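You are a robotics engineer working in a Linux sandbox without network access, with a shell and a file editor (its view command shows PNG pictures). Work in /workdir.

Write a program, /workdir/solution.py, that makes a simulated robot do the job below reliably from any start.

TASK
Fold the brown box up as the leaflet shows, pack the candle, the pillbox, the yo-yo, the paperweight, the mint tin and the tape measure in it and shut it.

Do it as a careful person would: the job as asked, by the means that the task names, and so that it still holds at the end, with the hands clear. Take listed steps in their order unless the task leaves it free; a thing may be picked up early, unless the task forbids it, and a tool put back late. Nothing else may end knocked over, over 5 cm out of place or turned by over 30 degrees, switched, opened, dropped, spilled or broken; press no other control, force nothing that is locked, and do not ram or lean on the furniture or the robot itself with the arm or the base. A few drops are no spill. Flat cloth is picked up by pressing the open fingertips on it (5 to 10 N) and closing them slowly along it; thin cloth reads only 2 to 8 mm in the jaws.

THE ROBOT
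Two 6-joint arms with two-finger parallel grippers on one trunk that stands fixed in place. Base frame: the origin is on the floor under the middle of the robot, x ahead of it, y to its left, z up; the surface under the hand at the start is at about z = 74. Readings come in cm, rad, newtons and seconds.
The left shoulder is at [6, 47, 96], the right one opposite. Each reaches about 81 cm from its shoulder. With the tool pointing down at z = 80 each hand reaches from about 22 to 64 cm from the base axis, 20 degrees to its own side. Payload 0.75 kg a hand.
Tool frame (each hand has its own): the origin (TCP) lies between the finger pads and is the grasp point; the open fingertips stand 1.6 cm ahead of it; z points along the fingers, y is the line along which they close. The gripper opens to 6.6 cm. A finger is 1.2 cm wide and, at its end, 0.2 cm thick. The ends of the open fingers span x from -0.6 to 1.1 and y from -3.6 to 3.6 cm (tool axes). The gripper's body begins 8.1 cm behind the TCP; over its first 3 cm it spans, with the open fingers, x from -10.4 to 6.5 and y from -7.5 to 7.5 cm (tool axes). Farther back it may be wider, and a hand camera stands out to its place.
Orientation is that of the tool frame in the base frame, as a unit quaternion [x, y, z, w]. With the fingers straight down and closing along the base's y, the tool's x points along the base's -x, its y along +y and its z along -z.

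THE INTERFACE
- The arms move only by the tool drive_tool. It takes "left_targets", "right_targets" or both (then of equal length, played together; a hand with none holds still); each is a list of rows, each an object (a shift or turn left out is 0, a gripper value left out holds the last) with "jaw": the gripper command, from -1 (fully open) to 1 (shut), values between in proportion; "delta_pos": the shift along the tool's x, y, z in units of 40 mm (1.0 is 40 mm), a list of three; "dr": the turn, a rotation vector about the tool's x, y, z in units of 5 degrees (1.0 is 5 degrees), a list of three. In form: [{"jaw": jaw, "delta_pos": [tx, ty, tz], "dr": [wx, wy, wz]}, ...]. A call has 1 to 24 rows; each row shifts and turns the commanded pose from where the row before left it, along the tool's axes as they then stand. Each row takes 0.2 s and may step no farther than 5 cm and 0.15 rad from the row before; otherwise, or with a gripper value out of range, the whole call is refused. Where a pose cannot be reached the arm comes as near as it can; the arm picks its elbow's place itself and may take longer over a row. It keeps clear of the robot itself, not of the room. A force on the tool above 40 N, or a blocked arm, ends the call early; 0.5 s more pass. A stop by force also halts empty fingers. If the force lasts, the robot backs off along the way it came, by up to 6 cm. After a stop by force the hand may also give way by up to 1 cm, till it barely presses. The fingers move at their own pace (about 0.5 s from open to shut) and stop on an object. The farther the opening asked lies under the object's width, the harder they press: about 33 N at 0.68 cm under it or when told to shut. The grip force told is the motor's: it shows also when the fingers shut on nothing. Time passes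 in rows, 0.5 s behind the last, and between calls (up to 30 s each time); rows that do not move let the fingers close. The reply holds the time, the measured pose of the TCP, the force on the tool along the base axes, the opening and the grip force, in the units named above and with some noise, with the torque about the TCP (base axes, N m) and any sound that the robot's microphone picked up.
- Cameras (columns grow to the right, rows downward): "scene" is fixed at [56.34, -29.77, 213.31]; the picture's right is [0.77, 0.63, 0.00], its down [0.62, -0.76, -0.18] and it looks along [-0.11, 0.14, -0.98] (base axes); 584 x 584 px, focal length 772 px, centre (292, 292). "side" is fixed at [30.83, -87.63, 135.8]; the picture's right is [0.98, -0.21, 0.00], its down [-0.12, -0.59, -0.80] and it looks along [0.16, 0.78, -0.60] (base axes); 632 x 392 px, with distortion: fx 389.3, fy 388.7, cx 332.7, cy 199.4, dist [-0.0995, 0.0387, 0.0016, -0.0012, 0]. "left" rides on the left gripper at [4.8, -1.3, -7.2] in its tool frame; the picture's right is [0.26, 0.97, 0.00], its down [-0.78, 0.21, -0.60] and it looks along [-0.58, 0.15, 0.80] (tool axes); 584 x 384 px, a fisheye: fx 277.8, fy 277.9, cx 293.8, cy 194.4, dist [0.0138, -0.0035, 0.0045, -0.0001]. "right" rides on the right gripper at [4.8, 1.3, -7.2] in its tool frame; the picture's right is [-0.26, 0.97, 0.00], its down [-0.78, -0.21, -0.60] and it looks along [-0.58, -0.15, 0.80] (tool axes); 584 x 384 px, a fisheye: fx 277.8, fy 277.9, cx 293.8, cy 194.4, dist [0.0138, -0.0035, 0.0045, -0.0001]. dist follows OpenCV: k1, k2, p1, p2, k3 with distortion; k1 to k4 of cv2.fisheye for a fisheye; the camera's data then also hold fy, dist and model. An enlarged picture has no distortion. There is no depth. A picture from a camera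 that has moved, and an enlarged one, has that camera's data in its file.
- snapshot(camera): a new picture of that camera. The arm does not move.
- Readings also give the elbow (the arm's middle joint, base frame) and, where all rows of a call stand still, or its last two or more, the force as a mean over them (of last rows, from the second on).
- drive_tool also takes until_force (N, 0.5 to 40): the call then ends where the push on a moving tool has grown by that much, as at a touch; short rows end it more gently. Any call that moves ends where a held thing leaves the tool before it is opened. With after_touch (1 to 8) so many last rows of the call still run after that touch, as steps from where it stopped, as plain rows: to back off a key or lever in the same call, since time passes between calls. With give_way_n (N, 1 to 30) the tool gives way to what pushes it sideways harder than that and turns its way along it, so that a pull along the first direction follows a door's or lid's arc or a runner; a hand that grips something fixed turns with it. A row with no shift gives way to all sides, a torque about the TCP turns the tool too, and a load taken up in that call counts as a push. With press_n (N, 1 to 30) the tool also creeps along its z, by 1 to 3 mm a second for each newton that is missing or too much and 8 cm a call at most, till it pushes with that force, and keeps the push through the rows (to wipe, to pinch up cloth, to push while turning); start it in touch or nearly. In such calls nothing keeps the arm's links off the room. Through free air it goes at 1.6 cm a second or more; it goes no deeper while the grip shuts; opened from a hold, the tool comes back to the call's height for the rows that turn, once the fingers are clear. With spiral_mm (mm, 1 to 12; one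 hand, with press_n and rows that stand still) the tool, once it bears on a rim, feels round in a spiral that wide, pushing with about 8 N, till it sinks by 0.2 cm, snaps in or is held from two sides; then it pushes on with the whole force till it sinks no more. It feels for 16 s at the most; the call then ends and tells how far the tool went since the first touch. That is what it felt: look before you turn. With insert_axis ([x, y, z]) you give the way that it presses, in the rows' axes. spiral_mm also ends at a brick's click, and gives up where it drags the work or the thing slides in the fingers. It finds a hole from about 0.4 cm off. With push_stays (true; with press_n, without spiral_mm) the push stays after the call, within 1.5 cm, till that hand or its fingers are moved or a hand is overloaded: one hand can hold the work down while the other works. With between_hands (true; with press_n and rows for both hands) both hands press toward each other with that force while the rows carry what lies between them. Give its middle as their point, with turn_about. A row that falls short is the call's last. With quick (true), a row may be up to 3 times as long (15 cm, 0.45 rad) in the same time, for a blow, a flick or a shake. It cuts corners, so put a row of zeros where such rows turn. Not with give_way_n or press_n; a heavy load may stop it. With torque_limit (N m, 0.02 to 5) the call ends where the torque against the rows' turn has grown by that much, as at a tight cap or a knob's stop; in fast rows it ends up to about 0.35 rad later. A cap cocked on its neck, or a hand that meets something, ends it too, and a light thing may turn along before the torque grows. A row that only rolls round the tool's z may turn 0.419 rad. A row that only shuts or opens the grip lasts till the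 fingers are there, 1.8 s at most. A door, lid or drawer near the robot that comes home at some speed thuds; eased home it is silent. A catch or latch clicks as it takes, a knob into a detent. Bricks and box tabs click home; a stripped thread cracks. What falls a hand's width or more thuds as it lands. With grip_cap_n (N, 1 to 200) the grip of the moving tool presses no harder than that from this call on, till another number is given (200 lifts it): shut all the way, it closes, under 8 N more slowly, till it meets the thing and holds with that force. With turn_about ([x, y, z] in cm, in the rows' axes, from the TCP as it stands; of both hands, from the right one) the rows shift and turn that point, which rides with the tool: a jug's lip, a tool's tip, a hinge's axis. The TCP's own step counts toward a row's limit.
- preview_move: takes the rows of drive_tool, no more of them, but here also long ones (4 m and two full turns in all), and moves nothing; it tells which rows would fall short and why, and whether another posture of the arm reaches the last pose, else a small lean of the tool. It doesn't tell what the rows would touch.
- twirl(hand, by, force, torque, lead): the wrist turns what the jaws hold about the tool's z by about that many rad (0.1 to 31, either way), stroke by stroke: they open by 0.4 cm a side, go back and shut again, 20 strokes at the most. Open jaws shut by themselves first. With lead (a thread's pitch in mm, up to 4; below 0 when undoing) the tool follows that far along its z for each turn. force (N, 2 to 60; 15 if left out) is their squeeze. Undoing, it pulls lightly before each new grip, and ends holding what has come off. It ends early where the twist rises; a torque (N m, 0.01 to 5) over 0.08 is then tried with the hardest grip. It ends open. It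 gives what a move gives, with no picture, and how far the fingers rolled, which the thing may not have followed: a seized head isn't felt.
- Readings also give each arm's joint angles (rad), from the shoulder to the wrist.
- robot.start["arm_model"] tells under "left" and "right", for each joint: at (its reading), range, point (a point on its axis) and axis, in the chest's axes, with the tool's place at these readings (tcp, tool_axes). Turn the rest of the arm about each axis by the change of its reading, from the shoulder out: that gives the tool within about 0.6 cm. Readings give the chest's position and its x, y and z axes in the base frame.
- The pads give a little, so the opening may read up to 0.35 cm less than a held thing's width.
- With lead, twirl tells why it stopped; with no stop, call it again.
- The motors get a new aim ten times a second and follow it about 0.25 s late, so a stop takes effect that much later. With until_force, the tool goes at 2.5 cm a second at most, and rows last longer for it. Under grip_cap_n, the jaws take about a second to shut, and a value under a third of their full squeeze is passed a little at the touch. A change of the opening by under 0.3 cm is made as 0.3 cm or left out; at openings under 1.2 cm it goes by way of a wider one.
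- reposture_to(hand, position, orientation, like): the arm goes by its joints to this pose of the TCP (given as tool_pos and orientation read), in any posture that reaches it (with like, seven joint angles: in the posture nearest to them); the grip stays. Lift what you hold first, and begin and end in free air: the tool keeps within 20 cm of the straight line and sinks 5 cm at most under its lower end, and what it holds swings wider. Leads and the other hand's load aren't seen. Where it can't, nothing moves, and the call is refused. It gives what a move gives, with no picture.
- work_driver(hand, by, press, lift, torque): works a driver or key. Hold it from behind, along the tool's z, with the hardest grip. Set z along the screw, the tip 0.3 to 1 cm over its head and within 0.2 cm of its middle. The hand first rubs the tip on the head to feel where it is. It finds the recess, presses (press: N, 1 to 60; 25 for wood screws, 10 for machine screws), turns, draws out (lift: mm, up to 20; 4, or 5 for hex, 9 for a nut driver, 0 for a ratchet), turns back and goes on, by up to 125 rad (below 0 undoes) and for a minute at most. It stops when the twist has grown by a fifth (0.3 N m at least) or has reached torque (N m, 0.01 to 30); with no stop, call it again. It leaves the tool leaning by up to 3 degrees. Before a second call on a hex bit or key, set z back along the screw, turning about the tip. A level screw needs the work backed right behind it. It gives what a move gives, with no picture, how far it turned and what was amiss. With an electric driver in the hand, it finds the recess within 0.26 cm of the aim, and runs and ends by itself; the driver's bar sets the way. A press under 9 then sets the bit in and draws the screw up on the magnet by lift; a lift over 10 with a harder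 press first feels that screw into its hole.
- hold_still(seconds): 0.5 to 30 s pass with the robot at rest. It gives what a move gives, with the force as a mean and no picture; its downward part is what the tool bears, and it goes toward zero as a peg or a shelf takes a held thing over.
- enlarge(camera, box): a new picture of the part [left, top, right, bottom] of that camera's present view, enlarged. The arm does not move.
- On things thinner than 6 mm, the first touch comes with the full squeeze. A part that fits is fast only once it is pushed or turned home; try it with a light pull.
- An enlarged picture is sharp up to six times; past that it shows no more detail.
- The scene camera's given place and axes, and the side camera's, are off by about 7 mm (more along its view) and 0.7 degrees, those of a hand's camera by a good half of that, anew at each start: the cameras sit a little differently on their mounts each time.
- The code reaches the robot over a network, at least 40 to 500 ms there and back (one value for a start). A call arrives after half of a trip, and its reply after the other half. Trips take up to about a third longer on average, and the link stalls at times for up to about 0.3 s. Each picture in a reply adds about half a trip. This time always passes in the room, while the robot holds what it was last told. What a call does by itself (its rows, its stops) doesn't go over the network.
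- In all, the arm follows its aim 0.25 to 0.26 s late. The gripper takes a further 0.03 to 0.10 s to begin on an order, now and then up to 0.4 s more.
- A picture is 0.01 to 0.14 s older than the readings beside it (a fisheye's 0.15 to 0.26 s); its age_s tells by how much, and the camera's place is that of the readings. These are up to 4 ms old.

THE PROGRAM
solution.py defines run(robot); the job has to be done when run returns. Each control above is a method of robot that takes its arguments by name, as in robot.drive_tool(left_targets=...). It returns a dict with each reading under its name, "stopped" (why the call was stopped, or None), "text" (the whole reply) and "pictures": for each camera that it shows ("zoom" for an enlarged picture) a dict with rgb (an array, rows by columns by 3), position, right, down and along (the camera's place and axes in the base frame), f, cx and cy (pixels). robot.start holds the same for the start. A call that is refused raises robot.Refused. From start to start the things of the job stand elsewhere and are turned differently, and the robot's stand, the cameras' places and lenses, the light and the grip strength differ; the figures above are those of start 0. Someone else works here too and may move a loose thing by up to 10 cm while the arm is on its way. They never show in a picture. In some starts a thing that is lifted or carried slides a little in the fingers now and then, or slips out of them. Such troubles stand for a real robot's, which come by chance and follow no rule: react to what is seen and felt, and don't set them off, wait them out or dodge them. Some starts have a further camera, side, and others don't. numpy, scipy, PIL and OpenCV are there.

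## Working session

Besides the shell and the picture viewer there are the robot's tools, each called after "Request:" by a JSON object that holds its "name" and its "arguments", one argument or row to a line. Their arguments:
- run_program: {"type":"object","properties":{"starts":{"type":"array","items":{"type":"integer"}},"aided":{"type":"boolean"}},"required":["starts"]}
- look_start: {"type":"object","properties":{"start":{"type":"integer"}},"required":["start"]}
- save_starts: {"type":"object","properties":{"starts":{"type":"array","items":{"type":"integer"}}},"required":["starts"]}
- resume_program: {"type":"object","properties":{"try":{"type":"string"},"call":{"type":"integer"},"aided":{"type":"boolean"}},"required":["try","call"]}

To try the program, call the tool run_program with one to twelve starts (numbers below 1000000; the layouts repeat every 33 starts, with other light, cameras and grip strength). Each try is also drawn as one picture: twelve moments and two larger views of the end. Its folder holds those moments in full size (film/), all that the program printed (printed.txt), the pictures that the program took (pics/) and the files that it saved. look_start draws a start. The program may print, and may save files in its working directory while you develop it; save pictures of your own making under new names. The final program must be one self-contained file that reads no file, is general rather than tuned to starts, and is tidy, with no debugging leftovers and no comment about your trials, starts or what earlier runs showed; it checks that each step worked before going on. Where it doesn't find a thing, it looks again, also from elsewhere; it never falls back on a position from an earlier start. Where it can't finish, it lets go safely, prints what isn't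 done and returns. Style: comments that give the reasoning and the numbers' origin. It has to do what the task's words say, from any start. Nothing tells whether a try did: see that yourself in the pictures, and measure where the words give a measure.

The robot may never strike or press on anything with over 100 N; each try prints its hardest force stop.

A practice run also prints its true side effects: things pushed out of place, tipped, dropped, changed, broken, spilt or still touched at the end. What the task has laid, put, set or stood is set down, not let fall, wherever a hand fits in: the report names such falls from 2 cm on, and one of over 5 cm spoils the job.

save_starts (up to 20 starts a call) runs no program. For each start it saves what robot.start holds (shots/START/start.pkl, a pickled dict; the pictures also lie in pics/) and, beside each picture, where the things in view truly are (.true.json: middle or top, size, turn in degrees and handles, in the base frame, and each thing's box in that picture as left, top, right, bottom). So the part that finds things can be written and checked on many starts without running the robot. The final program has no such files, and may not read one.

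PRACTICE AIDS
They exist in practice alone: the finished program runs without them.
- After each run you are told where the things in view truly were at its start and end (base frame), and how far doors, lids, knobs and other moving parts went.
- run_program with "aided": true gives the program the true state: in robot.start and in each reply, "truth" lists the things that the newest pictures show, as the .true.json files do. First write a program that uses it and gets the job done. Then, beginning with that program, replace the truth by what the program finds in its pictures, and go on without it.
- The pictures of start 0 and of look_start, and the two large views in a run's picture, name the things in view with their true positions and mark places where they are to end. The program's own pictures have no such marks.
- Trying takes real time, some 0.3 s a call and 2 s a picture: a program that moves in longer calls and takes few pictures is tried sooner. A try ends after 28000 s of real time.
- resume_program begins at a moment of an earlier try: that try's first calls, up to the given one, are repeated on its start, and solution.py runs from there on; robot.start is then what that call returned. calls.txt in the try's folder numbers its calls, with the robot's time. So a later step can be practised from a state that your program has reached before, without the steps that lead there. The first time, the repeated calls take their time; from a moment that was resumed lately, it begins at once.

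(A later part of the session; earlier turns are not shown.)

View /workdir/runs/119_start180/film.png

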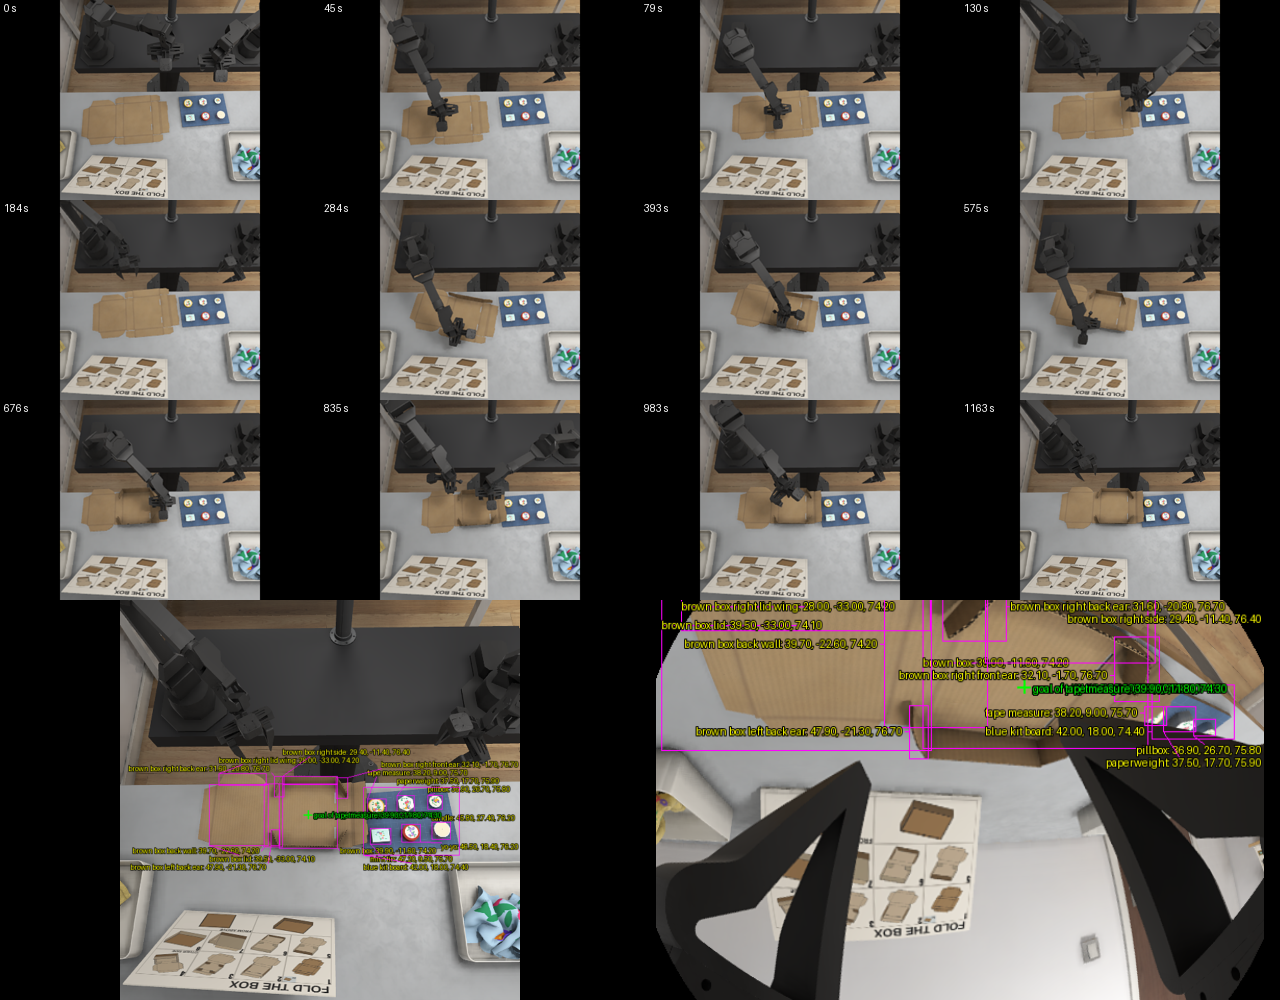

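View /workdir/runs/119_start185/film.png

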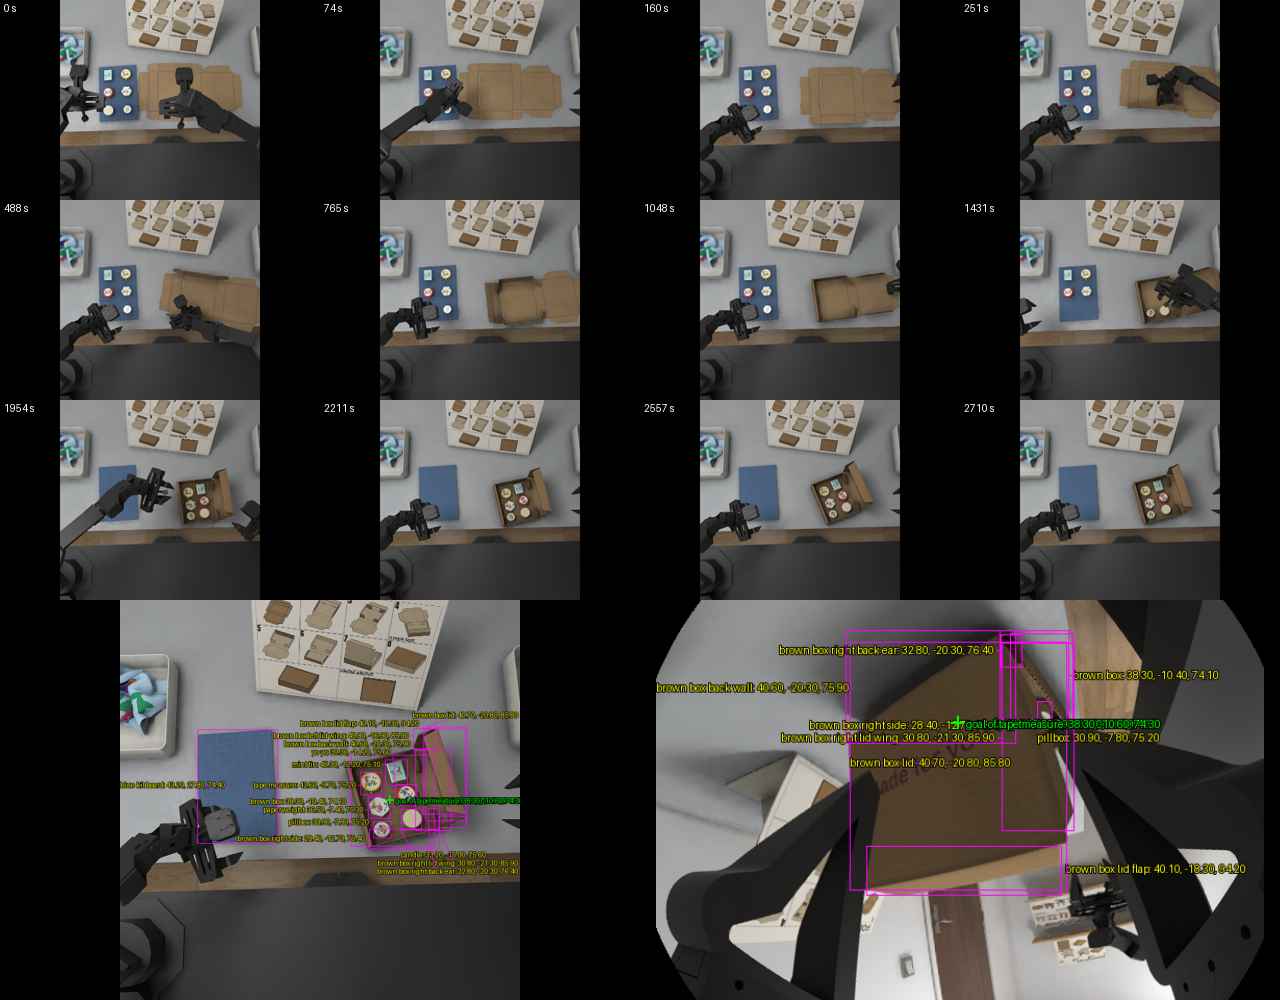

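```bash
cd /workdir; sed -n 1,420p s/g_steps.py
```

```text
# ------------------------------------------------------------------------------------------- folding steps
# All poses here are in the box frame. A step tells what room it needs, works, and is judged by the next look.

class Step:
    name = ""
    hinges = ()     # creases that the step may change a lot, in the order in which to look for them
    tries = 4

    def done(self, job):
        raise NotImplementedError

    def will_do(self, job):
        """Whether the job can go on although the tries are used up."""
        return False

    def needs(self, box):
        raise NotImplementedError

    def run(self, job):
        raise NotImplementedError


def blend(keys, count):
    """`count` + 1 rows spread evenly through a table of key rows."""
    places = np.linspace(0, len(keys) - 1, count + 1)
    return np.array([np.interp(places, range(len(keys)), column) for column in np.transpose(keys)]).T


def tipped(degrees):
    """Fingers pointing down and by this much toward the box's front."""
    return vec(0, sin(degrees), -cos(degrees))


class Pin:
    """A hand that holds the box down by pressing on a spot of it."""

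    def __init__(self, hand, spot, pitches, opening):
        # The fingers close across the box, which turns the hand's bulky side away from the other hand.
        self.need = Need(hand, {k: [hand_at(spot, tipped(k), SIDE[hand] * X, opening)] for k in pitches})

    def press(self, job, glance=False):
        arm, pose = job.arms[self.need.hand], self.need.ways[job.way(self.need)][0]
        job.hover(arm, pose, glance=glance)
        arm.line(job.world(pose), step=1.5)
        arm.bear(23)


class Flap(NamedTuple):
    hinge: np.ndarray
    out: np.ndarray
    length: float
    sign: int


FLAPS = {"far side": Flap(PANELS["far side"].hinge, X, 4.55, -1),
         "near side": Flap(PANELS["near side"].hinge, -X, 4.55, 1),
         "far wing": Flap(PANELS["far wing"].hinge, X, 3.79, -1),
         "near wing": Flap(PANELS["near wing"].hinge, -X, 3.79, 1),
         "tuck": Flap(PANELS["tuck"].hinge, -Y, 3.74, -1),
         "wall top": Flap(vec(0, 13.5, CARD / 2), Y, 4.62, 1)}      # its two creases act as one


def bend_of(box):
    return box.angles["wall top"] + box.angles["inner wall"]


def resting(bent):
    """The angle to which a crease springs back after it was bent so far."""
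    return max(0.55 * bent - 4.6, 0)


class Fold(Step):
    """Fold a flap with one hand: the inner fingertip holds the card down, the outer finger folds."""
    tries = 18
    ROLL = 48           # the hand rolls outward no farther, or its finger rail meets the table
    PAD_LEAN = 6        # a finger's inner face falls back from its tip by this angle

    def __init__(self, hinge, wanted, least, bend_to):
        """The flap is to rest at `wanted` degrees, for which it is bent to `bend_to`."""
        self.name, self.hinges, self.flap = f"folding the {hinge}", (hinge,), FLAPS[hinge]
        self.wanted, self.least, self.bend_to = wanted, least, bend_to
        self.felt = 0.0         # where the flap rests, going by how far the jaws carried it
        self.deeper = 0.02      # by how much the outer fingertip is pressed in farther than the inner one
        # A firm grip keeps the edge on the outer fingertip as the crease breaks. On the front strip it would
        # drag the inner fingertip over the first of the two creases.
        self.firmly = 11 if hinge == "wall top" else 14.5
        self.lifts = 0          # how many were made in a row
        flap, signs = self.flap, (self.flap.sign, -self.flap.sign)
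        self.lifting = Need("right", {
            (sign, lean, top): [self.pose(0.8, k, flap.length + 0.8, sign, lean) for k in (-6, top / 2, top)]
            for lean in (0, 10, -10) for top in (45, 40) for sign in signs})
        self.pinching = Need("right", {(sign, lean): [self.pose(*k, sign, lean) for k in (
            (1.5, 0, WIDE), (1.5, 24, 5.5), (1.5, self.ROLL, 5), (3.9, 0, WIDE), (3.9, self.ROLL, 1))]
            for sign in signs for lean in (0, 10, -10, 18, -18)})

    def angle(self, box):
        """Pictures tell small angles only to about 10 degrees; there the feel decides, unless they belie it.

        Lifts that slipped may have raised the flap all the same, so with each of them the pictures count more."""
        seen = bend_of(box) if self.hinges == ("wall top",) else box.angles[self.hinges[0]]
        doubt = (seen, 9, 4, 0)[min(self.lifts, 3)]
        return seen if seen >= 30 else max(self.felt * (self.felt < 40), seen - doubt, 0)

    def done(self, job):
        return self.angle(job.box) >= self.wanted

    def will_do(self, job):
        return self.angle(job.box) >= self.least

    def lies_flat(self, box):
        return self.angle(box) < 9      # the edge is then too low for a pad to get under it

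    def needs(self, box):
        return [self.lifting, self.pinching] if self.lies_flat(box) else [self.pinching]

    def run(self, job):
        start = self.angle(job.box)
        self.lifts, self.felt = (self.lifts + 1) * self.lies_flat(job.box), 0.0
        if self.lifts:
            self.lift(job, job.right)
        else:
            self.pinch(job, job.right, min(start, 100))

    def pose(self, inset, roll, width, sign, lean, opening=None, rise=0.0):
        """The inner fingertip stands `inset` inside the crease."""
        tip = self.flap.hinge - self.flap.out * inset + UP * CARD / 2
        # A fingertip that rolls or leans stands on its edge or corner, a little higher.
        raised = tip + UP * (rise + 0.15 * sin(roll) + 0.6 * abs(sin(lean)))
        return straddle(raised, self.flap.out, roll, width, sign, opening).pitched(lean * sign, tip)

    @contextlib.contextmanager
    def then_let_go(self, job, arm, inset, rise, sign, lean):
        """However the fold ends, the hand rolls back as it opens. That frees a fingertip which has dug into the
        card; drawn straight out, it would take the box along."""
        try:
            yield
        finally:
            roll = np.degrees(np.arcsin(sign * arm.pose().R[2, 1]))
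            arm.unload(rise)
            arm.cap = 200
            rows = blend([(roll, arm.read("width")), (min(roll, 12), WIDE)], 8 if roll > 30 else 4)
            # The jaws act a row sooner than the arm, and would jab the lower fingertip down.
            arm.follow(job.world(self.pose(inset, k, gap, sign, lean, earlier, rise))
                       for (k, gap), earlier in zip([*rows[1:], rows[-1]], rows[:, 1]))

    def lift(self, job, arm):
        """Pinch the flat flap between its cut edge and a fingertip inside its crease, and roll it up."""
        sign, lean, top = job.way(self.lifting)
        width = min(self.flap.length + 2.1, WIDE)
        # Both tips have to bear: the inner one to hold by friction, the outer one to get all of the 3 mm edge.
        step_down = CARD - 0.03 + self.deeper
        roll = -np.degrees(step_down / width)

        def pose(roll, gap=width, opening=None, rise=0.0):
            inset = (width + gap) / 2 - self.flap.length - 0.45     # the outer tip starts 0.45 cm off the edge
            return job.world(self.pose(inset, roll, gap, sign, lean, opening, rise + max(-sin(roll) * gap - CARD, 0)))

        job.hover(arm, job.box.own(pose(roll, opening=width)))
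        arm.line(pose(roll, rise=0.6))
        arm.settle()
        arm.push = -5 * UP
        arm.line(pose(roll), step=0.4)
        arm.bear(27)
        for _ in range(2):
            roll -= np.degrees(step_down / width + sign * arm.pose().R[2, 1])
            arm.follow([pose(roll)] * 2)
        # While both tips share the push, a harder grip would drag the inner one over the card.
        held = arm.grip(0, cap=11)
        if self.hinges == ("wall top",) and held < self.flap.length + 0.4:
            self.deeper -= 0.03     # the inner wall's crease must not break first; the other would then stay flat
            raise Snag("the inner fingertip slid over the crease")
        with self.then_let_go(job, arm, 0, 0.6, sign, lean):
            # The crease resists most just before it breaks, and more so if hurried, so the first rows are short.
            for goal, rows in ((4, 3), (14, 4), (22, 2), (30, 2), (top, 3)):
                arm.ease_off()
                arm.follow(pose(k, held) for k in np.linspace(roll, goal, rows + 1)[1:])
                roll, arm.cap = goal, self.firmly
                if goal == 4 and self.lifts > 1 and self.hinges != ("wall top",):
                    arm.stay(4)     # after a slip, the firmer grip gets the second that it needs to build up
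                narrowest = min(held, self.flap.length + 0.5) - 0.5 - roll / 60
                if arm.read("width") < narrowest or arm.read("finger_force") < 3:
                    break
                self.felt = resting(1.3 * (roll + 3))   # the flap is a shorter lever than the pinch, and turns more
        if self.felt < 5 and self.hinges != ("wall top",):
            self.deeper, self.firmly = min(self.deeper + 0.02, 0.04), min(self.firmly + 1.5, 19)

    def pinch_plan(self, inset, start):
        """Rows of flap angle, hand roll and opening that keep the flap's edge on one spot of the outer pad."""
        def outer_face(angle):      # root, direction and edge, seen from the inner fingertip
            way = vec(cos(angle), sin(angle))
            root = vec(inset + way[1] * CARD / 2, -(way[0] + 1) * CARD / 2)
            return root, way, root + self.flap.length * way

        spot, roll, rows = min(outer_face(start)[2][1], 2.2), 0.0, []
        for angle in np.linspace(start, self.bend_to, int(max(self.bend_to - start, 0) / 5) + 2):
            edge = outer_face(min(angle, 125))[2]
            follows = np.arctan2(edge[1], edge[0]) - np.arcsin(min(spot / np.linalg.norm(edge), 0.99))
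            roll = min(self.ROLL, max(roll, np.degrees(follows)))
            hand = np.array([(cos(roll), sin(roll)), (-sin(roll), cos(roll))])
            root, way, edge = (hand @ k for k in outer_face(angle))
            width = edge[0] - max(edge[1], 0) * np.tan(np.radians(self.PAD_LEAN))
            if root[1] < 0 < way[1] - 1e-3:     # past upright it is the fingertip that bears on the face
                width = max(width * (edge[1] > 0), root[0] - way[0] * root[1] / way[1])
            # With the flap nearly in line with the pinch, closing would only crush it.
            if rows and (width < 0.5 or (roll == self.ROLL and angle - roll < 42 and angle < 95)):
                break
            rows.append((angle, roll, width))
        return np.array(rows)

    def pinch(self, job, arm, start):
        """Stand the inner fingertip inside the crease and close the outer finger over the raised flap."""
        sign, lean = job.way(self.pinching)
        if start >= self.wanted - 4:
            self.wanted -= 2        # a crease that comes this near may have given all it can
        inset = min(3.9, WIDE - 0.5 - self.flap.length * cos(start) - sin(start) * CARD / 2)
        plan = self.pinch_plan(inset, start)
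        _, roll, width = plan[0]

        def pose(roll, width, opening, rise=0.0):
            return self.pose(inset, roll, width, sign, lean, opening, rise)

        job.hover(arm, pose(roll, WIDE, WIDE))
        arm.line(job.world(pose(roll, WIDE, WIDE, 0.5)))
        arm.settle(0.12, 2)
        arm.push = -5 * UP
        arm.line(job.world(pose(roll, WIDE, WIDE)))
        arm.bear(22)
        arm.cap = 10
        arm.follow(job.world(pose(roll, *k)) for k in blend([(WIDE, WIDE), (width, width - 0.8)], 3)[1:])
        stalled = 0.4 + np.clip(arm.read("width") - width, 0, 0.5)      # the jaws may be off the plan from the start
        with self.then_let_go(job, arm, inset, 0.4, sign, lean):
            for first in range(1, len(plan), 5):
                # The jaws are asked for less than the plan so that they press; the flap holds them back by `lag`.
                part, lag = plan[first:first + 5], np.clip(arm.read("width") - arm.opening, 0, 0.8)
                asked = np.maximum(part[:, 2] - np.where(part[:, 0] < 100, 0.8, 0.3), 0)
                arm.cap = 10 if part[0, 0] < 100 else 20
                arm.ease_off()
                arm.follow(job.world(pose(roll, min(k + lag, width), k)) for (_, roll, width), k in zip(part, asked))
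                angle, roll, width = part[-1]
                if arm.read("width") > width + stalled:
                    break
                if arm.read("finger_force") > 3:
                    self.felt = resting(angle)


class Ear(Step):
    """Turn an ear in: one fingertip stands on the floor and the other swings the ear round it.

    The outer finger leans away at first so that it pushes low; a push at the top would fold the side over."""
    # Heading of the outer finger, roll, opening, share of the lean.
    SWING = blend([(-54, 6, 6.6, 1), (-38, 6, 6.6, 1), (-20, 5, 6.3, 1), (0, 4, 5.3, 0.75), (18, 4, 3.9, 0.33),
                   (33, 4, 2.5, 0), (40, 4, 1.0, 0)], 24)

    def __init__(self, end, place):
        self.name, self.hinges = f"turning the {end} {place} ear in", (f"{end} side", f"{end} {place} ear")
        self.along, self.inward = (Y if place == "front" else -Y), -ENDS[end] * X
        self.tip = self.along * 5.8 - self.inward * (HALF_WIDTH - 2.2) + UP * CARD
        self.ways = {(first, lean, sign): [self.pose(row, lean, sign) for row in self.SWING[first::4]]
                     for lean in (24, 20) for first in (0, 4) for sign in (1, -1)}

    def pose(self, row, lean, sign, width=None):
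        heading, roll, planned, share = row
        tip, width = self.tip + UP * 0.5 * sin(lean * share), width or planned
        pose = straddle(tip, self.along * cos(heading) + self.inward * sin(heading), roll, width, sign, width)
        return pose.pitched(-lean * share * sign * self.inward[0] * self.along[1], tip)

    def done(self, job):
        return job.box.angles[self.hinges[1]] >= 55

    def will_do(self, job):
        return job.box.angles[self.hinges[1]] >= 42

    def needs(self, box):
        """Where room is short the first rows are left out, unless the ear is seen to stand outward."""
        outward = box.angles[self.hinges[1]] < -12
        return [Need("right", {way: poses for way, poses in self.ways.items() if not (outward and way[0])})]

    def run(self, job):
        arm, (first, *way) = job.right, job.way(*self.needs(job.box))
        start, aside = self.pose(self.SWING[first], *way), 0.3 * self.along - 1.1 * self.inward
        job.hover(arm, start.shifted(aside))
        arm.line(job.world(start.shifted(aside + 0.6 * UP)))
        arm.line(job.world(start.shifted(0.5 * UP)), step=0.6)
        arm.settle(0.15, 2)
        arm.push = -5 * UP
        arm.line(job.world(start))
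        arm.bear(21)
        arm.cap = 8
        for last in range(first + 4, len(self.SWING), 4):
            arm.ease_off()
            arm.follow(job.world(self.pose(row, *way)) for row in self.SWING[last - 3:last + 1])
            if arm.read("width") > self.SWING[last, 2] + 0.5:
                break
        arm.follow(job.world(self.pose(self.SWING[last - k], *way, min(WIDE, self.SWING[last, 2] + k)))
                   for k in range(1, 5))
        arm.cap = 200


FRONT_HINGE = PANELS["front wall"].hinge


class RaiseFront(Step):
    """The left finger gets under the bent-up inner wall and swings the whole strip up; the right pins the floor.

    It pushes 7.8 cm from the hinge, since a shorter lever bends the wall's top crease instead."""
    name, hinges = "raising the front wall", ("front wall",)

    def __init__(self):
        self.pin = Pin("right", vec(4, -2, CARD), (20,), 4)
        self.need = Need("left", {(roll, pitch): [self.pose(*k, pitch) for k in [(11.4, 2.5, -40), (10, 0.5, -40)]
                                                  + self.stroke(roll)[4::2] + self.retreat(roll)]
                                  for pitch in (0, -8, 8) for roll in (-12, -26, -40)})

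    @staticmethod
    def stroke(roll):
        """Fingertip from the hinge (y, z) and the hand's roll, which ends as given."""
        return [(8.2, 0.5, -40), (7.9, 1.6, -40)] + [(7.8 * cos(k), 7.8 * sin(k), end) for k, end
                                                     in np.linspace((22, -40), (106, roll), 7)]

    @staticmethod
    def retreat(roll):
        return [(3, 7.8, min(roll, -25)), (6, 7.5, min(roll, -25)), (8, 12, -20)]

    @staticmethod
    def pose(y, z, roll, pitch):
        tip = FRONT_HINGE + vec(0, y, z)
        return straddle_outer(tip, Y, roll, 5.5, 1, 5.5).pitched(pitch, tip)

    def done(self, job):
        wall = job.box.angles["front wall"]
        return wall >= 24 and wall + bend_of(job.box) / 2 >= 40     # pictures confuse the wall's rise with the bend

    def needs(self, box):
        return [self.pin.need, self.need]

    def run(self, job):
        arm, (roll, pitch) = job.left, job.way(self.need)
        end = max(job.box.front_profile()[0][2, 0], 7.5) + 0.7

        def through(*rows, step):
            arm.line(*(job.world(self.pose(*row, pitch)) for row in rows), step=step)

        self.pin.press(job, glance=True)
        job.hover(arm, self.pose(end + 1.5, 2.5, -40, pitch), glance=False)
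        through((end + 1.5, 2.5, -40), (end, 0.5, -40), step=2.5)
        arm.settle()
        through(*self.stroke(roll), step=0.7)
        through(*self.retreat(roll), step=2.5)


class RollFront(Step):
    """The left hand tips the inner wall over and squeezes the roll shut, then presses its tabs into the slots.

    The right holds a side wall upright: its ear then stops the front wall at 90 degrees, as the roll needs."""
    name, hinges = "rolling the inner wall into its slots", ("front wall",)
    # Inner fingertip from the hinge (y, z) and opening.
    OVER = [(3.5, 6.7, 4), (1.5, 7.3, 4), (-0.5, 7.4, 4)]
    DOWN = [(-2, 7.1, 4.3), (-3.1, 6.1, 4.8), (-3.5, 4.8, 5.2), (-3.5, 3.4, 5.2)]
    IN = [(-3.1, 2.4, 4.4), (-2.9, 2.2, 3.4)]
    # The tabs scrape over the floor, so the squeeze has to act low, yet with the fingertips off the floor.
    LOW = [(-2.5, 1.8, 2.8), (-2.4, 1.1, 2.8), (-2.4, 0.6, 2.8)]
    SQUEEZE = [(-2.4 + 0.2 * k, 0.6, 2.7 - 0.3 * k) for k in range(1, 9)]
    THICK = ROLL_TOP + CARD

    def __init__(self):
        self.holding = Need("right", {0: [self.hold(90), self.hold(90).shifted(5 * UP)]})
        keys = [(7, 6.3, 4), self.OVER[-1], self.DOWN[-1], self.LOW[-1], self.SQUEEZE[-1]]
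        self.need = Need("left", {pitch: [self.pose(*k, pitch) for k in keys] for pitch in (0, -6, 6, -12, 12)})
        self.gathering = Need("left", {pitch: poses + [self.gatherer(k, -36, WIDE, pitch) for k in (15, 95)]
                                       for pitch, poses in self.need.ways.items()})
        self.pressing = Need("left", {(k, sign): [hand_at(vec(0, HALF_DEPTH - 0.5, RIM), tipped(-k), sign * X, 5)]
                                      for k in (0, 10) for sign in (-1, 1)})
        self.presses = 0

    @staticmethod
    def hold(angle):
        return hand_at(PANELS["near side"].hinge - 5 * Y + 1.8 * vec(-cos(angle), 0, sin(angle)), -UP, X)

    def pose(self, y, z, opening, pitch, x=-2.0):
        tip = FRONT_HINGE + vec(x, y, z + 0.5 * abs(sin(pitch)))
        return straddle(tip, Y, 0, max(opening, self.THICK), 1, opening).pitched(pitch, tip)

    @staticmethod
    def gatherer(wall, roll, opening, pitch):
        """The outer fingertip reaches 1 cm under the front wall's top corner, with the wall at this angle."""
        wall, pad = max(wall, 15), max(wall, 90 + roll)
        tip = FRONT_HINGE + (WALL + 0.1) * vec(0, cos(wall), sin(wall)) - vec(2, cos(pad) - 0.3, sin(pad) - 0.1)
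        return straddle_outer(tip, Y, roll, opening, 1, opening).pitched(pitch, tip)

    @staticmethod
    def hangs_over(box):
        """Whether the strip has sprung back from an earlier try."""
        return bend_of(box) >= 65

    def done(self, job):
        return job.box.has(ROLLED) and job.rig.clicks >= 2

    def will_do(self, job):
        return job.box.has(ROLLED)

    def needs(self, box):
        if box.has(ROLLED):
            return [self.need]
        return [self.holding, self.gathering if self.hangs_over(box) else self.need]

    def run(self, job):
        arm, pitch, x = job.left, job.way(self.needs(job.box)[-1]), -2.0
        if job.box.has(ROLLED):
            # A tab that stayed out is worked on from right above it.
            self.presses += 1
            x = 4.0 * (-1) ** self.presses
            job.hover(arm, self.pose(*self.LOW[0], pitch, x))
            arm.line(job.world(self.pose(*self.LOW[0], pitch, x)))
        else:
            job.rig.clicks = 0
            self.roll(job, pitch)
        if self.squeeze(job, pitch, x) and job.rig.clicks < 2:
            self.seat(job, x * (self.presses > 0))
```

```bash
cd /workdir; sed -n 420,790p s/g_steps.py
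```

```text
            self.seat(job, x * (self.presses > 0))

    def through(self, job, rows, pitch, push, x=-2.0):
        job.left.push = job.box.R @ vec(*push)
        job.left.line(*(job.world(self.pose(*row, pitch, x)) for row in rows), step=0.6)

    def roll(self, job, pitch):
        holder, arm = job.right, job.left
        side = self.hold(job.box.angles["near side"]).opened(3.5)
        job.hover(holder, side)
        holder.line(job.world(side))
        holder.settle(0.15, 2)
        holder.grip(0)
        holder.line(job.world(self.hold(90)), step=1)
        holder.settle(0.15, 2)
        holder.push = -4 * UP
        holder.stay()
        if self.hangs_over(job.box):
            self.gather(job, pitch)
        else:
            y, z = job.box.front_profile()[0][2]
            start = self.pose(y + 1.6, z - 1.2, 4, pitch)
            job.hover(arm, start, rise=4, glance=False)
            arm.line(job.world(start))
            arm.settle(0.2, 2)
            self.through(job, self.OVER, pitch, (0, -1.5, 0))
            self.fold_down(job, self.DOWN[:2], pitch, (0, -1, -3))
            self.fold_down(job, self.DOWN[2:], pitch)
        # The jaws may start late. They get a move of their own, since a fingertip that goes low with them
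        # still open passes the inner wall's edge, which then sticks on the pad.
        self.fold_down(job, self.IN, pitch)
        self.fold_down(job, self.LOW[:1], pitch)
        holder.unload()
        holder.grip(4)

    def gather(self, job, pitch):
        """Swing up a strip that hangs over the box with the outer finger, and roll the inner one onto it."""
        start = min(job.box.angles["front wall"], 60) - 12
        poses = [self.gatherer(k, -36, WIDE, pitch) for k in np.linspace(start, 95, 8)]
        job.hover(job.left, poses[0].shifted(1.5 * Y), glance=False)
        job.left.line(job.world(poses[0].shifted(1.5 * Y)))
        job.left.settle(0.2, 2)
        job.left.push = job.box.R @ vec(0, -3, 0)
        job.left.line(*map(job.world, poses), step=0.6)
        job.left.line(*(job.world(self.gatherer(95, roll, opening, pitch))
                        for roll, opening in ((-36, 4.4), (-20, 3.8), (0, 3.6))), step=0.6)

    def fold_down(self, job, rows, pitch, push=(0, 0, -3)):
        self.through(job, rows, pitch, push)
        if job.left.pose().p[2] > job.left.goal.p[2] + 1.1:
            self.leave(job, pitch)
            raise Snag("the inner wall does not go down")

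    def squeeze(self, job, pitch, x):
        """Returns whether the roll closed."""
        arm = job.left
        self.through(job, self.LOW, pitch, (0, 0, -3), x)
        for force in (8, 14):
            if arm.pose().p[2] > arm.goal.p[2] + 0.4:
                self.through(job, self.LOW[-1:], pitch, (0, 0, -force), x)
        self.through(job, self.SQUEEZE, pitch, (0, 0, 0), x)
        upright, closed = arm.goal, False
        for _ in range(5):
            # Rocking the hand lifts the inner wall off the floor a little, which frees the tabs.
            arm.line(upright.turned(turn(job.box.R @ X, -12), upright.tips), upright, step=0.8)
            closed = 2 * CARD < arm.grip(0) < self.THICK + 0.03
            if closed:
                # The squeeze has drawn the box to the hand.
                drawn = job.box.local(arm.pose().tips)[1] - (HALF_DEPTH - ROLL_TOP / 2)
                job.box = job.box.folded(ROLLED).moved(job.box.point(drawn * Y), job.box.yaw)
                break
        self.leave(job, pitch, x)
        return closed

    def leave(self, job, pitch, x=-2.0):
        """Open wide enough for the whole strip, which would wedge between the pads if it sprang back."""
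        if not job.right.is_up():       # the holding hand goes first; the opened hands would meet
            job.right.unload()
            job.right.grip(4)
            job.right.line(*(job.right.goal.shifted(job.box.R @ k) for k in (vec(0, -1, 5), vec(0, -6, 9))))
        height = max(job.box.local(job.left.pose().tips)[2], 1.0)
        job.left.push = np.zeros(3)
        job.left.line(*(eased(job.left.hand, job.world(self.pose(y, z, opening, pitch, x)), spare=-0.25)
                        for y, z, opening in ((-2.6, height, 4), (-5, height + 0.5, WIDE), (-4, 9, WIDE))), step=1.2)

    def seat(self, job, x):
        """Press on the roll with the fingertips' broad side across it."""
        arm, on_top = job.left, self.pressing.ways[job.way(self.pressing)][0].shifted(x * X)
        on_top = on_top.shifted(-0.28 * on_top.R[:, 0])     # the middle of a fingertip lies off the tool's axis
        job.hover(arm, on_top, rise=3, glance=False)
        arm.line(job.world(on_top.shifted(1.2 * UP)))
        arm.settle(0.12, 2)
        arm.line(job.world(on_top), step=0.5)
        for force in (18, 24, 30):
            arm.bear(force)
            if job.rig.clicks >= 2:
                break


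class BackEars(Step):
    """Squeeze the back ears flat against the sides so that they rest square; half-way in they jam the back wall."""
    name, hinges = "squaring the back ears", ("far back ear", "near back ear")

    def __init__(self):
        self.pin = Pin("left", vec(0, 3, CARD), (-15, -22, -5), 3)
        self.need = Need("right", {0: [self.pose(end, 2.6, y, 4.5) for end in ENDS for y in (-12, -6.4)]})

    @staticmethod
    def pose(end, inside, y, width):
        """The inner fingertip stands `inside` the side wall's crease."""
        return hand_at(vec(ENDS[end] * (HALF_WIDTH - inside + width / 2), y, 1.8), tipped(20), X, width)

    @staticmethod
    def open_ends(box, wanted):
        return [end for end in ENDS if box.angles[f"{end} back ear"] < wanted]

    def done(self, job):
        return not self.open_ends(job.box, 82)

    def will_do(self, job):
        return not self.open_ends(job.box, 72)

    def needs(self, box):
        return [self.pin.need, self.need]

    def run(self, job):
        arm, squeeze = job.right, blend([(2.6, -7, 4.5), (0.2, -6.4, 0.4)], 6)
        self.pin.press(job, glance=True)
        for end in self.open_ends(job.box, 82):
            job.hover(arm, self.pose(end, 2.6, -12, 4.5), glance=False)
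            arm.line(job.world(self.pose(end, 2.6, -12, 4.5)))
            arm.settle(0.15, 2)
            arm.line(job.world(self.pose(end, *squeeze[0])), step=1)
            arm.cap = 15
            arm.follow(job.world(self.pose(end, *row)) for row in squeeze[1:])
            arm.grip(0, cap=15)
            arm.follow([job.world(self.pose(end, *row)) for row in squeeze[::-1]]
                       + arm.straight(job.world(self.pose(end, 2.6, -10.5, 4.5)), step=0.6,
                                      start=job.world(self.pose(end, *squeeze[0]))))
            arm.cap = 200


BACK_HINGE = PANELS["back wall"].hinge


def on_lid(back, lid, along, out=0.0):
    """The point `along` from the lid's hinge and `out` from its outer face, at these angles of back wall and lid."""
    way, outward = vec(0, -cos(back + lid), sin(back + lid)), vec(0, -sin(back + lid), -cos(back + lid))
    return BACK_HINGE + BACK_WALL * vec(0, -cos(back), sin(back)) + along * way + (out + CARD / 2) * outward


def on_wing(end, back, lid=0.0, bent=0.0):
    """The hand on a lid wing that is `bent` inward. It pitches less than the lid, as the wing slides in the pads."""
    root, grip, ahead = (on_lid(back, lid, along, out) + PANELS[f"{end} wing"].hinge * X
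                         for along, out in ((9, -CARD / 2), (9, -1.7), (10, -CARD / 2)))
    return hand_at(grip, tipped(25 - 0.65 * (back + lid)), X).turned(turn(ahead - root, ENDS[end] * bent), root)


def take_wing(job, grip, cap):
    arm, before = job.right, grip.shifted(-4 * grip.R[:, 2]).opened(3)
    job.hover(arm, before, rise=3, glance=False)
    arm.line(job.world(before), job.world(grip))
    arm.settle(0.15, 2)
    arm.grip(0, cap)


def leave_wing(arm):
    arm.grip(3)
    arm.line(arm.goal.shifted(-7 * arm.goal.R[:, 2]))


class RaiseBack(Step):
    """Swing back wall and lid upright by a wing while the left hand pins the floor; they rest at 30 degrees."""
    name, hinges = "raising the back wall", ("back wall",)

    def __init__(self):
        self.pin = Pin("left", vec(0, 3, CARD), (-15, -22, -5), 3)
        self.need = Need("right", {end: [on_wing(end, k) for k in (0, 45, 93)] + [on_wing(end, 42, bent=15)]
                                   for end in ENDS})

    def done(self, job):
        return job.box.angles["back wall"] >= 22

    def needs(self, box):
        return [self.pin.need, self.need]

    def run(self, job):
        end, start = job.way(self.need), job.box.angles["back wall"]
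        self.pin.press(job, glance=True)
        take_wing(job, on_wing(end, start), 10)
        swing = [on_wing(end, k) for k in np.r_[np.linspace(start, 93, 22), np.linspace(93, 42, 12)]]
        # The pads have set the wing square; bent inward before it is let go, it rests as far in as before.
        job.right.follow(map(job.world, swing + [on_wing(end, 42, bent=k) for k in (5, 10, 15)]))
        leave_wing(job.right)
        job.box = job.box.folded({"back wall": 29})


class Shut(Step):
    """The right hand pushes the lid over while the left pins the box. Then the right backs the box, and the left
    takes the lid's front corner between its fingertips and steers the tuck in.

    The tuck has to be steered because it is left sprung: its push on the front wall is all that holds the lid."""
    name, hinges = "shutting the lid", ("back wall",)
    tries = 7
    # Back wall, lid, where the front fingertip pushes, the hand's tilt and opening. In the last row the rear
    # fingertip has come to lie against the back wall.
    SWING = np.array([(25, 0, 15, 55, 1), (60, 4, 13.5, 55, 1), (88, 10, 11, 50, 2), (89, 35, 7, 45, 4.5),
                      (89, 55, 5, 42, 5.9), (89, 66, 5, 38.5, 5.95)])
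    BACK, TUCK = 89, 110        # the tuck's edge clears the front wall by 1 cm at this angle

    def __init__(self):
        self.pin = Pin("left", vec(0, HALF_DEPTH - 0.3, RIM + 0.3), (-45,), 3)
        self.pushing = Need("right", {sign: [self.behind(self.SWING[0], sign)]
                                      + [self.pusher(*row, sign) for row in self.SWING[1:]] for sign in (1, -1)})
        self.steering = Need("left", {way: [self.presser(66, -5, 6, way, 2), self.presser(72, -5, 6, way),
                                            self.nest(72, 45, way), self.nest(81, self.TUCK, way),
                                            self.presser(92, -12, 5, way)]
                                      for way in ((1, 0), (-1, 0), (1, -4), (-1, -4))})
        self.jammed = False

    @staticmethod
    def pusher(back, lid, along, tilt, opening, sign, off=0.0):
        return straddle(on_lid(back, lid, along, off), -Y, -tilt, opening, sign, opening)

    def behind(self, row, sign):
        return self.pusher(*row, sign, 1.5).shifted(-6 * Y)

    def presser(self, lid, roll, opening, way, off=0.0):
        """A way is the hand's sign and its place along the lid's front edge."""
        return straddle(on_lid(self.BACK, lid, LID - 2, off) + way[1] * X, Y, roll, opening, way[0], opening)

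    def nest(self, lid, tuck, way):
        """One fingertip on the lid and the other on the tuck, 2.3 cm from its crease."""
        u, n = 2.3 * vec(cos(tuck), -sin(tuck)) + CARD / 2 * vec(sin(tuck), cos(tuck) - 1)
        _, y, z = on_lid(self.BACK, lid, LID + u, n) - on_lid(self.BACK, lid, LID - 2)
        return self.presser(lid, np.degrees(np.arctan2(z, y)), np.hypot(y, z), way)

    @staticmethod
    def slope(box):
        return box.angles["back wall"] + box.angles["lid"]

    def done(self, job):
        return self.slope(job.box) >= 176.5

    def will_do(self, job):
        return self.slope(job.box) >= 171

    def wing_bend(self, box):
        """Poses that bend a wing in again if a jam has pushed it out."""
        end = min(ENDS, key=lambda end: box.angles[f"{end} wing"])
        pushed_out = self.jammed and box.angles[f"{end} wing"] < 86
        return [on_wing(end, box.angles["back wall"], box.angles["lid"], k) for k in (0, 6, 12, 18)] * pushed_out

    def needs(self, box):
        bend = self.wing_bend(box)
        return [self.pin.need, Need("right", {0: bend})] if bend else [self.pin.need, self.pushing, self.steering]

    def run(self, job):
        bend, self.jammed = self.wing_bend(job.box), False
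        if bend:
            self.pin.press(job, glance=True)
            take_wing(job, bend[0], 20)
            job.right.follow(map(job.world, bend))
            leave_wing(job.right)
            return
        if self.slope(job.box) > 162:       # the tuck is in, but not right down
            way = job.way(self.steering)
            job.hover(job.left, self.presser(81, -12, 5.5, way), rise=3)
            self.press_home(job, way)
        else:
            self.swing_over(job, job.right, job.way(self.pushing))
        job.box = job.box.folded(SHUT)
        job.rig.call("hold_still", seconds=20)      # a lid that is not held springs open in this time

    def swing_over(self, job, arm, sign):
        back, lid = job.box.angles["back wall"], job.box.angles["lid"]
        if lid > 15:
            # A creased lid would bend before the back wall rose and jam its wings on the ears, so the
            # fingertips push at the corner first, and then spread over back wall and lid.
            keys = [(back, lid, 0.6, 55, 1.2), (self.BACK, lid, 0.6, 55, 1.2), (self.BACK, 35, 5, 60, 6),
                    self.SWING[-1]]
        else:
            start = [np.interp(back + lid, self.SWING[:, :2].sum(1), column) for column in self.SWING.T[2:]]
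            keys = [(back, lid, *start)] + [(b, max(k, lid), *rest) for b, k, *rest in self.SWING
                                            if b + k > back + lid]
        swing = [job.world(self.pusher(*row, sign)) for a, b in zip(keys, keys[1:])
                 for row in blend([a, b], int(abs(np.subtract(b, a)) @ (0.2, 0.2, 0, 0, 1)) + 2)[1:]]
        self.pin.press(job, glance=True)
        job.hover(arm, self.behind(keys[0], sign), rise=4, glance=False)
        behind = job.world(self.behind(keys[0], sign))
        arm.line(behind, job.world(self.pusher(*keys[0], sign, 1)))
        try:
            self.jammed = True
            arm.follow(swing)
            if (arm.goal.p - arm.pose().p) @ arm.goal.R[:, 2] > 0.8:       # friction alone leaves half of that
                raise Snag("the lid has jammed")
            arm.settle(0.1, 2)
            self.jammed = False
            self.steer(job, job.left, job.way(self.steering))
        except Snag:
            # Let go of, the lid would spring against the hand and shove the box, so it is eased open again.
            job.left.back_off()
            reached = np.argmin([np.linalg.norm(pose.p - arm.pose().p) for pose in swing])
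            arm.follow(swing[reached::-1])
            arm.line(behind)
            job.box = job.box.folded(SPRUNG)
            raise
        arm.line(arm.goal.shifted(-4 * arm.goal.R[:, 2]))

    def steer(self, job, arm, way):
        arm.unload()
        arm.line(arm.goal.shifted(job.box.R @ vec(0, 7, 5)))
        clear = self.presser(66, -5, 6, way, 2)
        arm.travel(job.world(clear.shifted(vec(0, 6, 1))), 10)
        arm.line(job.world(clear))
        arm.settle(0.15, 2)
        arm.line(job.world(self.presser(72, -5, 6, way)), step=0.6)
        start = np.clip(job.box.angles["tuck"] - 12, 30, 70)
        arm.line(job.world(self.nest(72, start, way)), step=0.6)
        arm.follow(job.world(self.nest(72, tuck, way)) for tuck in np.linspace(start, self.TUCK, 12))
        arm.settle(0.1, 2)
        # The outer finger comes to lie on the front wall at about 82 degrees; the lid goes on down as it lets go.
        arm.follow(job.world(self.nest(lid, self.TUCK, way)) for lid in (*range(73, 84), 83))
        arm.line(job.world(self.presser(86, -12, 3, way)), job.world(self.presser(86, -12, 5.5, way)), step=0.6)
        self.press_home(job, way)

    def press_home(self, job, way):
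        """The lid is pressed a little past level, since it springs back by 2 degrees."""
        job.left.line(job.world(self.presser(93.5, -12, 5.5, way)), step=0.4)
        job.rig.call("hold_still", seconds=10)      # the creases settle in this time
        job.left.line(job.world(self.presser(91, -12, 5.5, way, 3)), step=0.6)


class Carry:
    """Take the box to another place: by a side wall that stands, or by pressing on the floor and sliding it."""

    def __init__(self, room, box):
        ways = {}
        for end, s in ENDS.items():
            angle = box.angles[f"{end} side"]
            grip = PANELS[f"{end} side"].hinge + 2.5 * vec(s * cos(angle), 0, sin(angle))
            ways.update({("grip", end, k): [hand_at(grip, -UP, k * X, 3)] for k in (-1, 1) if angle > 62})
        self.turns = bool(ways)     # a pressed blank drags on the table too much for the fingertips to turn it
        spots = () if ways else (0,) if max(box.angles[f"{end} side"] for end in ENDS) > 20 else (-5, -11, 2)
        ways.update({("press", y, k): [hand_at(vec(0, y, CARD), -UP, turn(UP, k) @ Y, 2.4)]
                     for y in spots for k in (0, 90, -90)})
        here = {way: place_of(room, box).ease("right", poses)[0] for way, poses in ways.items()}
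        self.need = Need("right", {way: ways[way] for way in ways if here[way] >= min(max(here.values()), 0)})

    def run(self, job, place):
        arm, ways = job.right, self.need.ways
        both = Places(job.room, np.array([job.box.origin, place.origin]), vec(job.box.yaw, place.yaw))
        way = max(ways, key=lambda k: min(both.ease("right", ways[k]).min(), 0.5))
        pose = ways[way][0]
        job.hover(arm, pose)
        arm.line(job.world(pose), step=1.5)
        goal = place.world(pose.opened(None))
        if self.turns:
            arm.grip(0)
            # The pads set the wall's angle. It is left leaning out a little, or a lid wing could land on its rim.
            root, outward = PANELS[f"{way[1]} side"].hinge, turn(Y, 4 * ENDS[way[1]])
            goal = place.world(pose.opened(None).shifted(X * (root - pose.tips)).turned(outward, root))
        else:
            arm.bear(19)
        job.box = place
        arm.line(goal, step=1)
        arm.settle(0.2)
        arm.unload()
        arm.grip(pose.opening)
```

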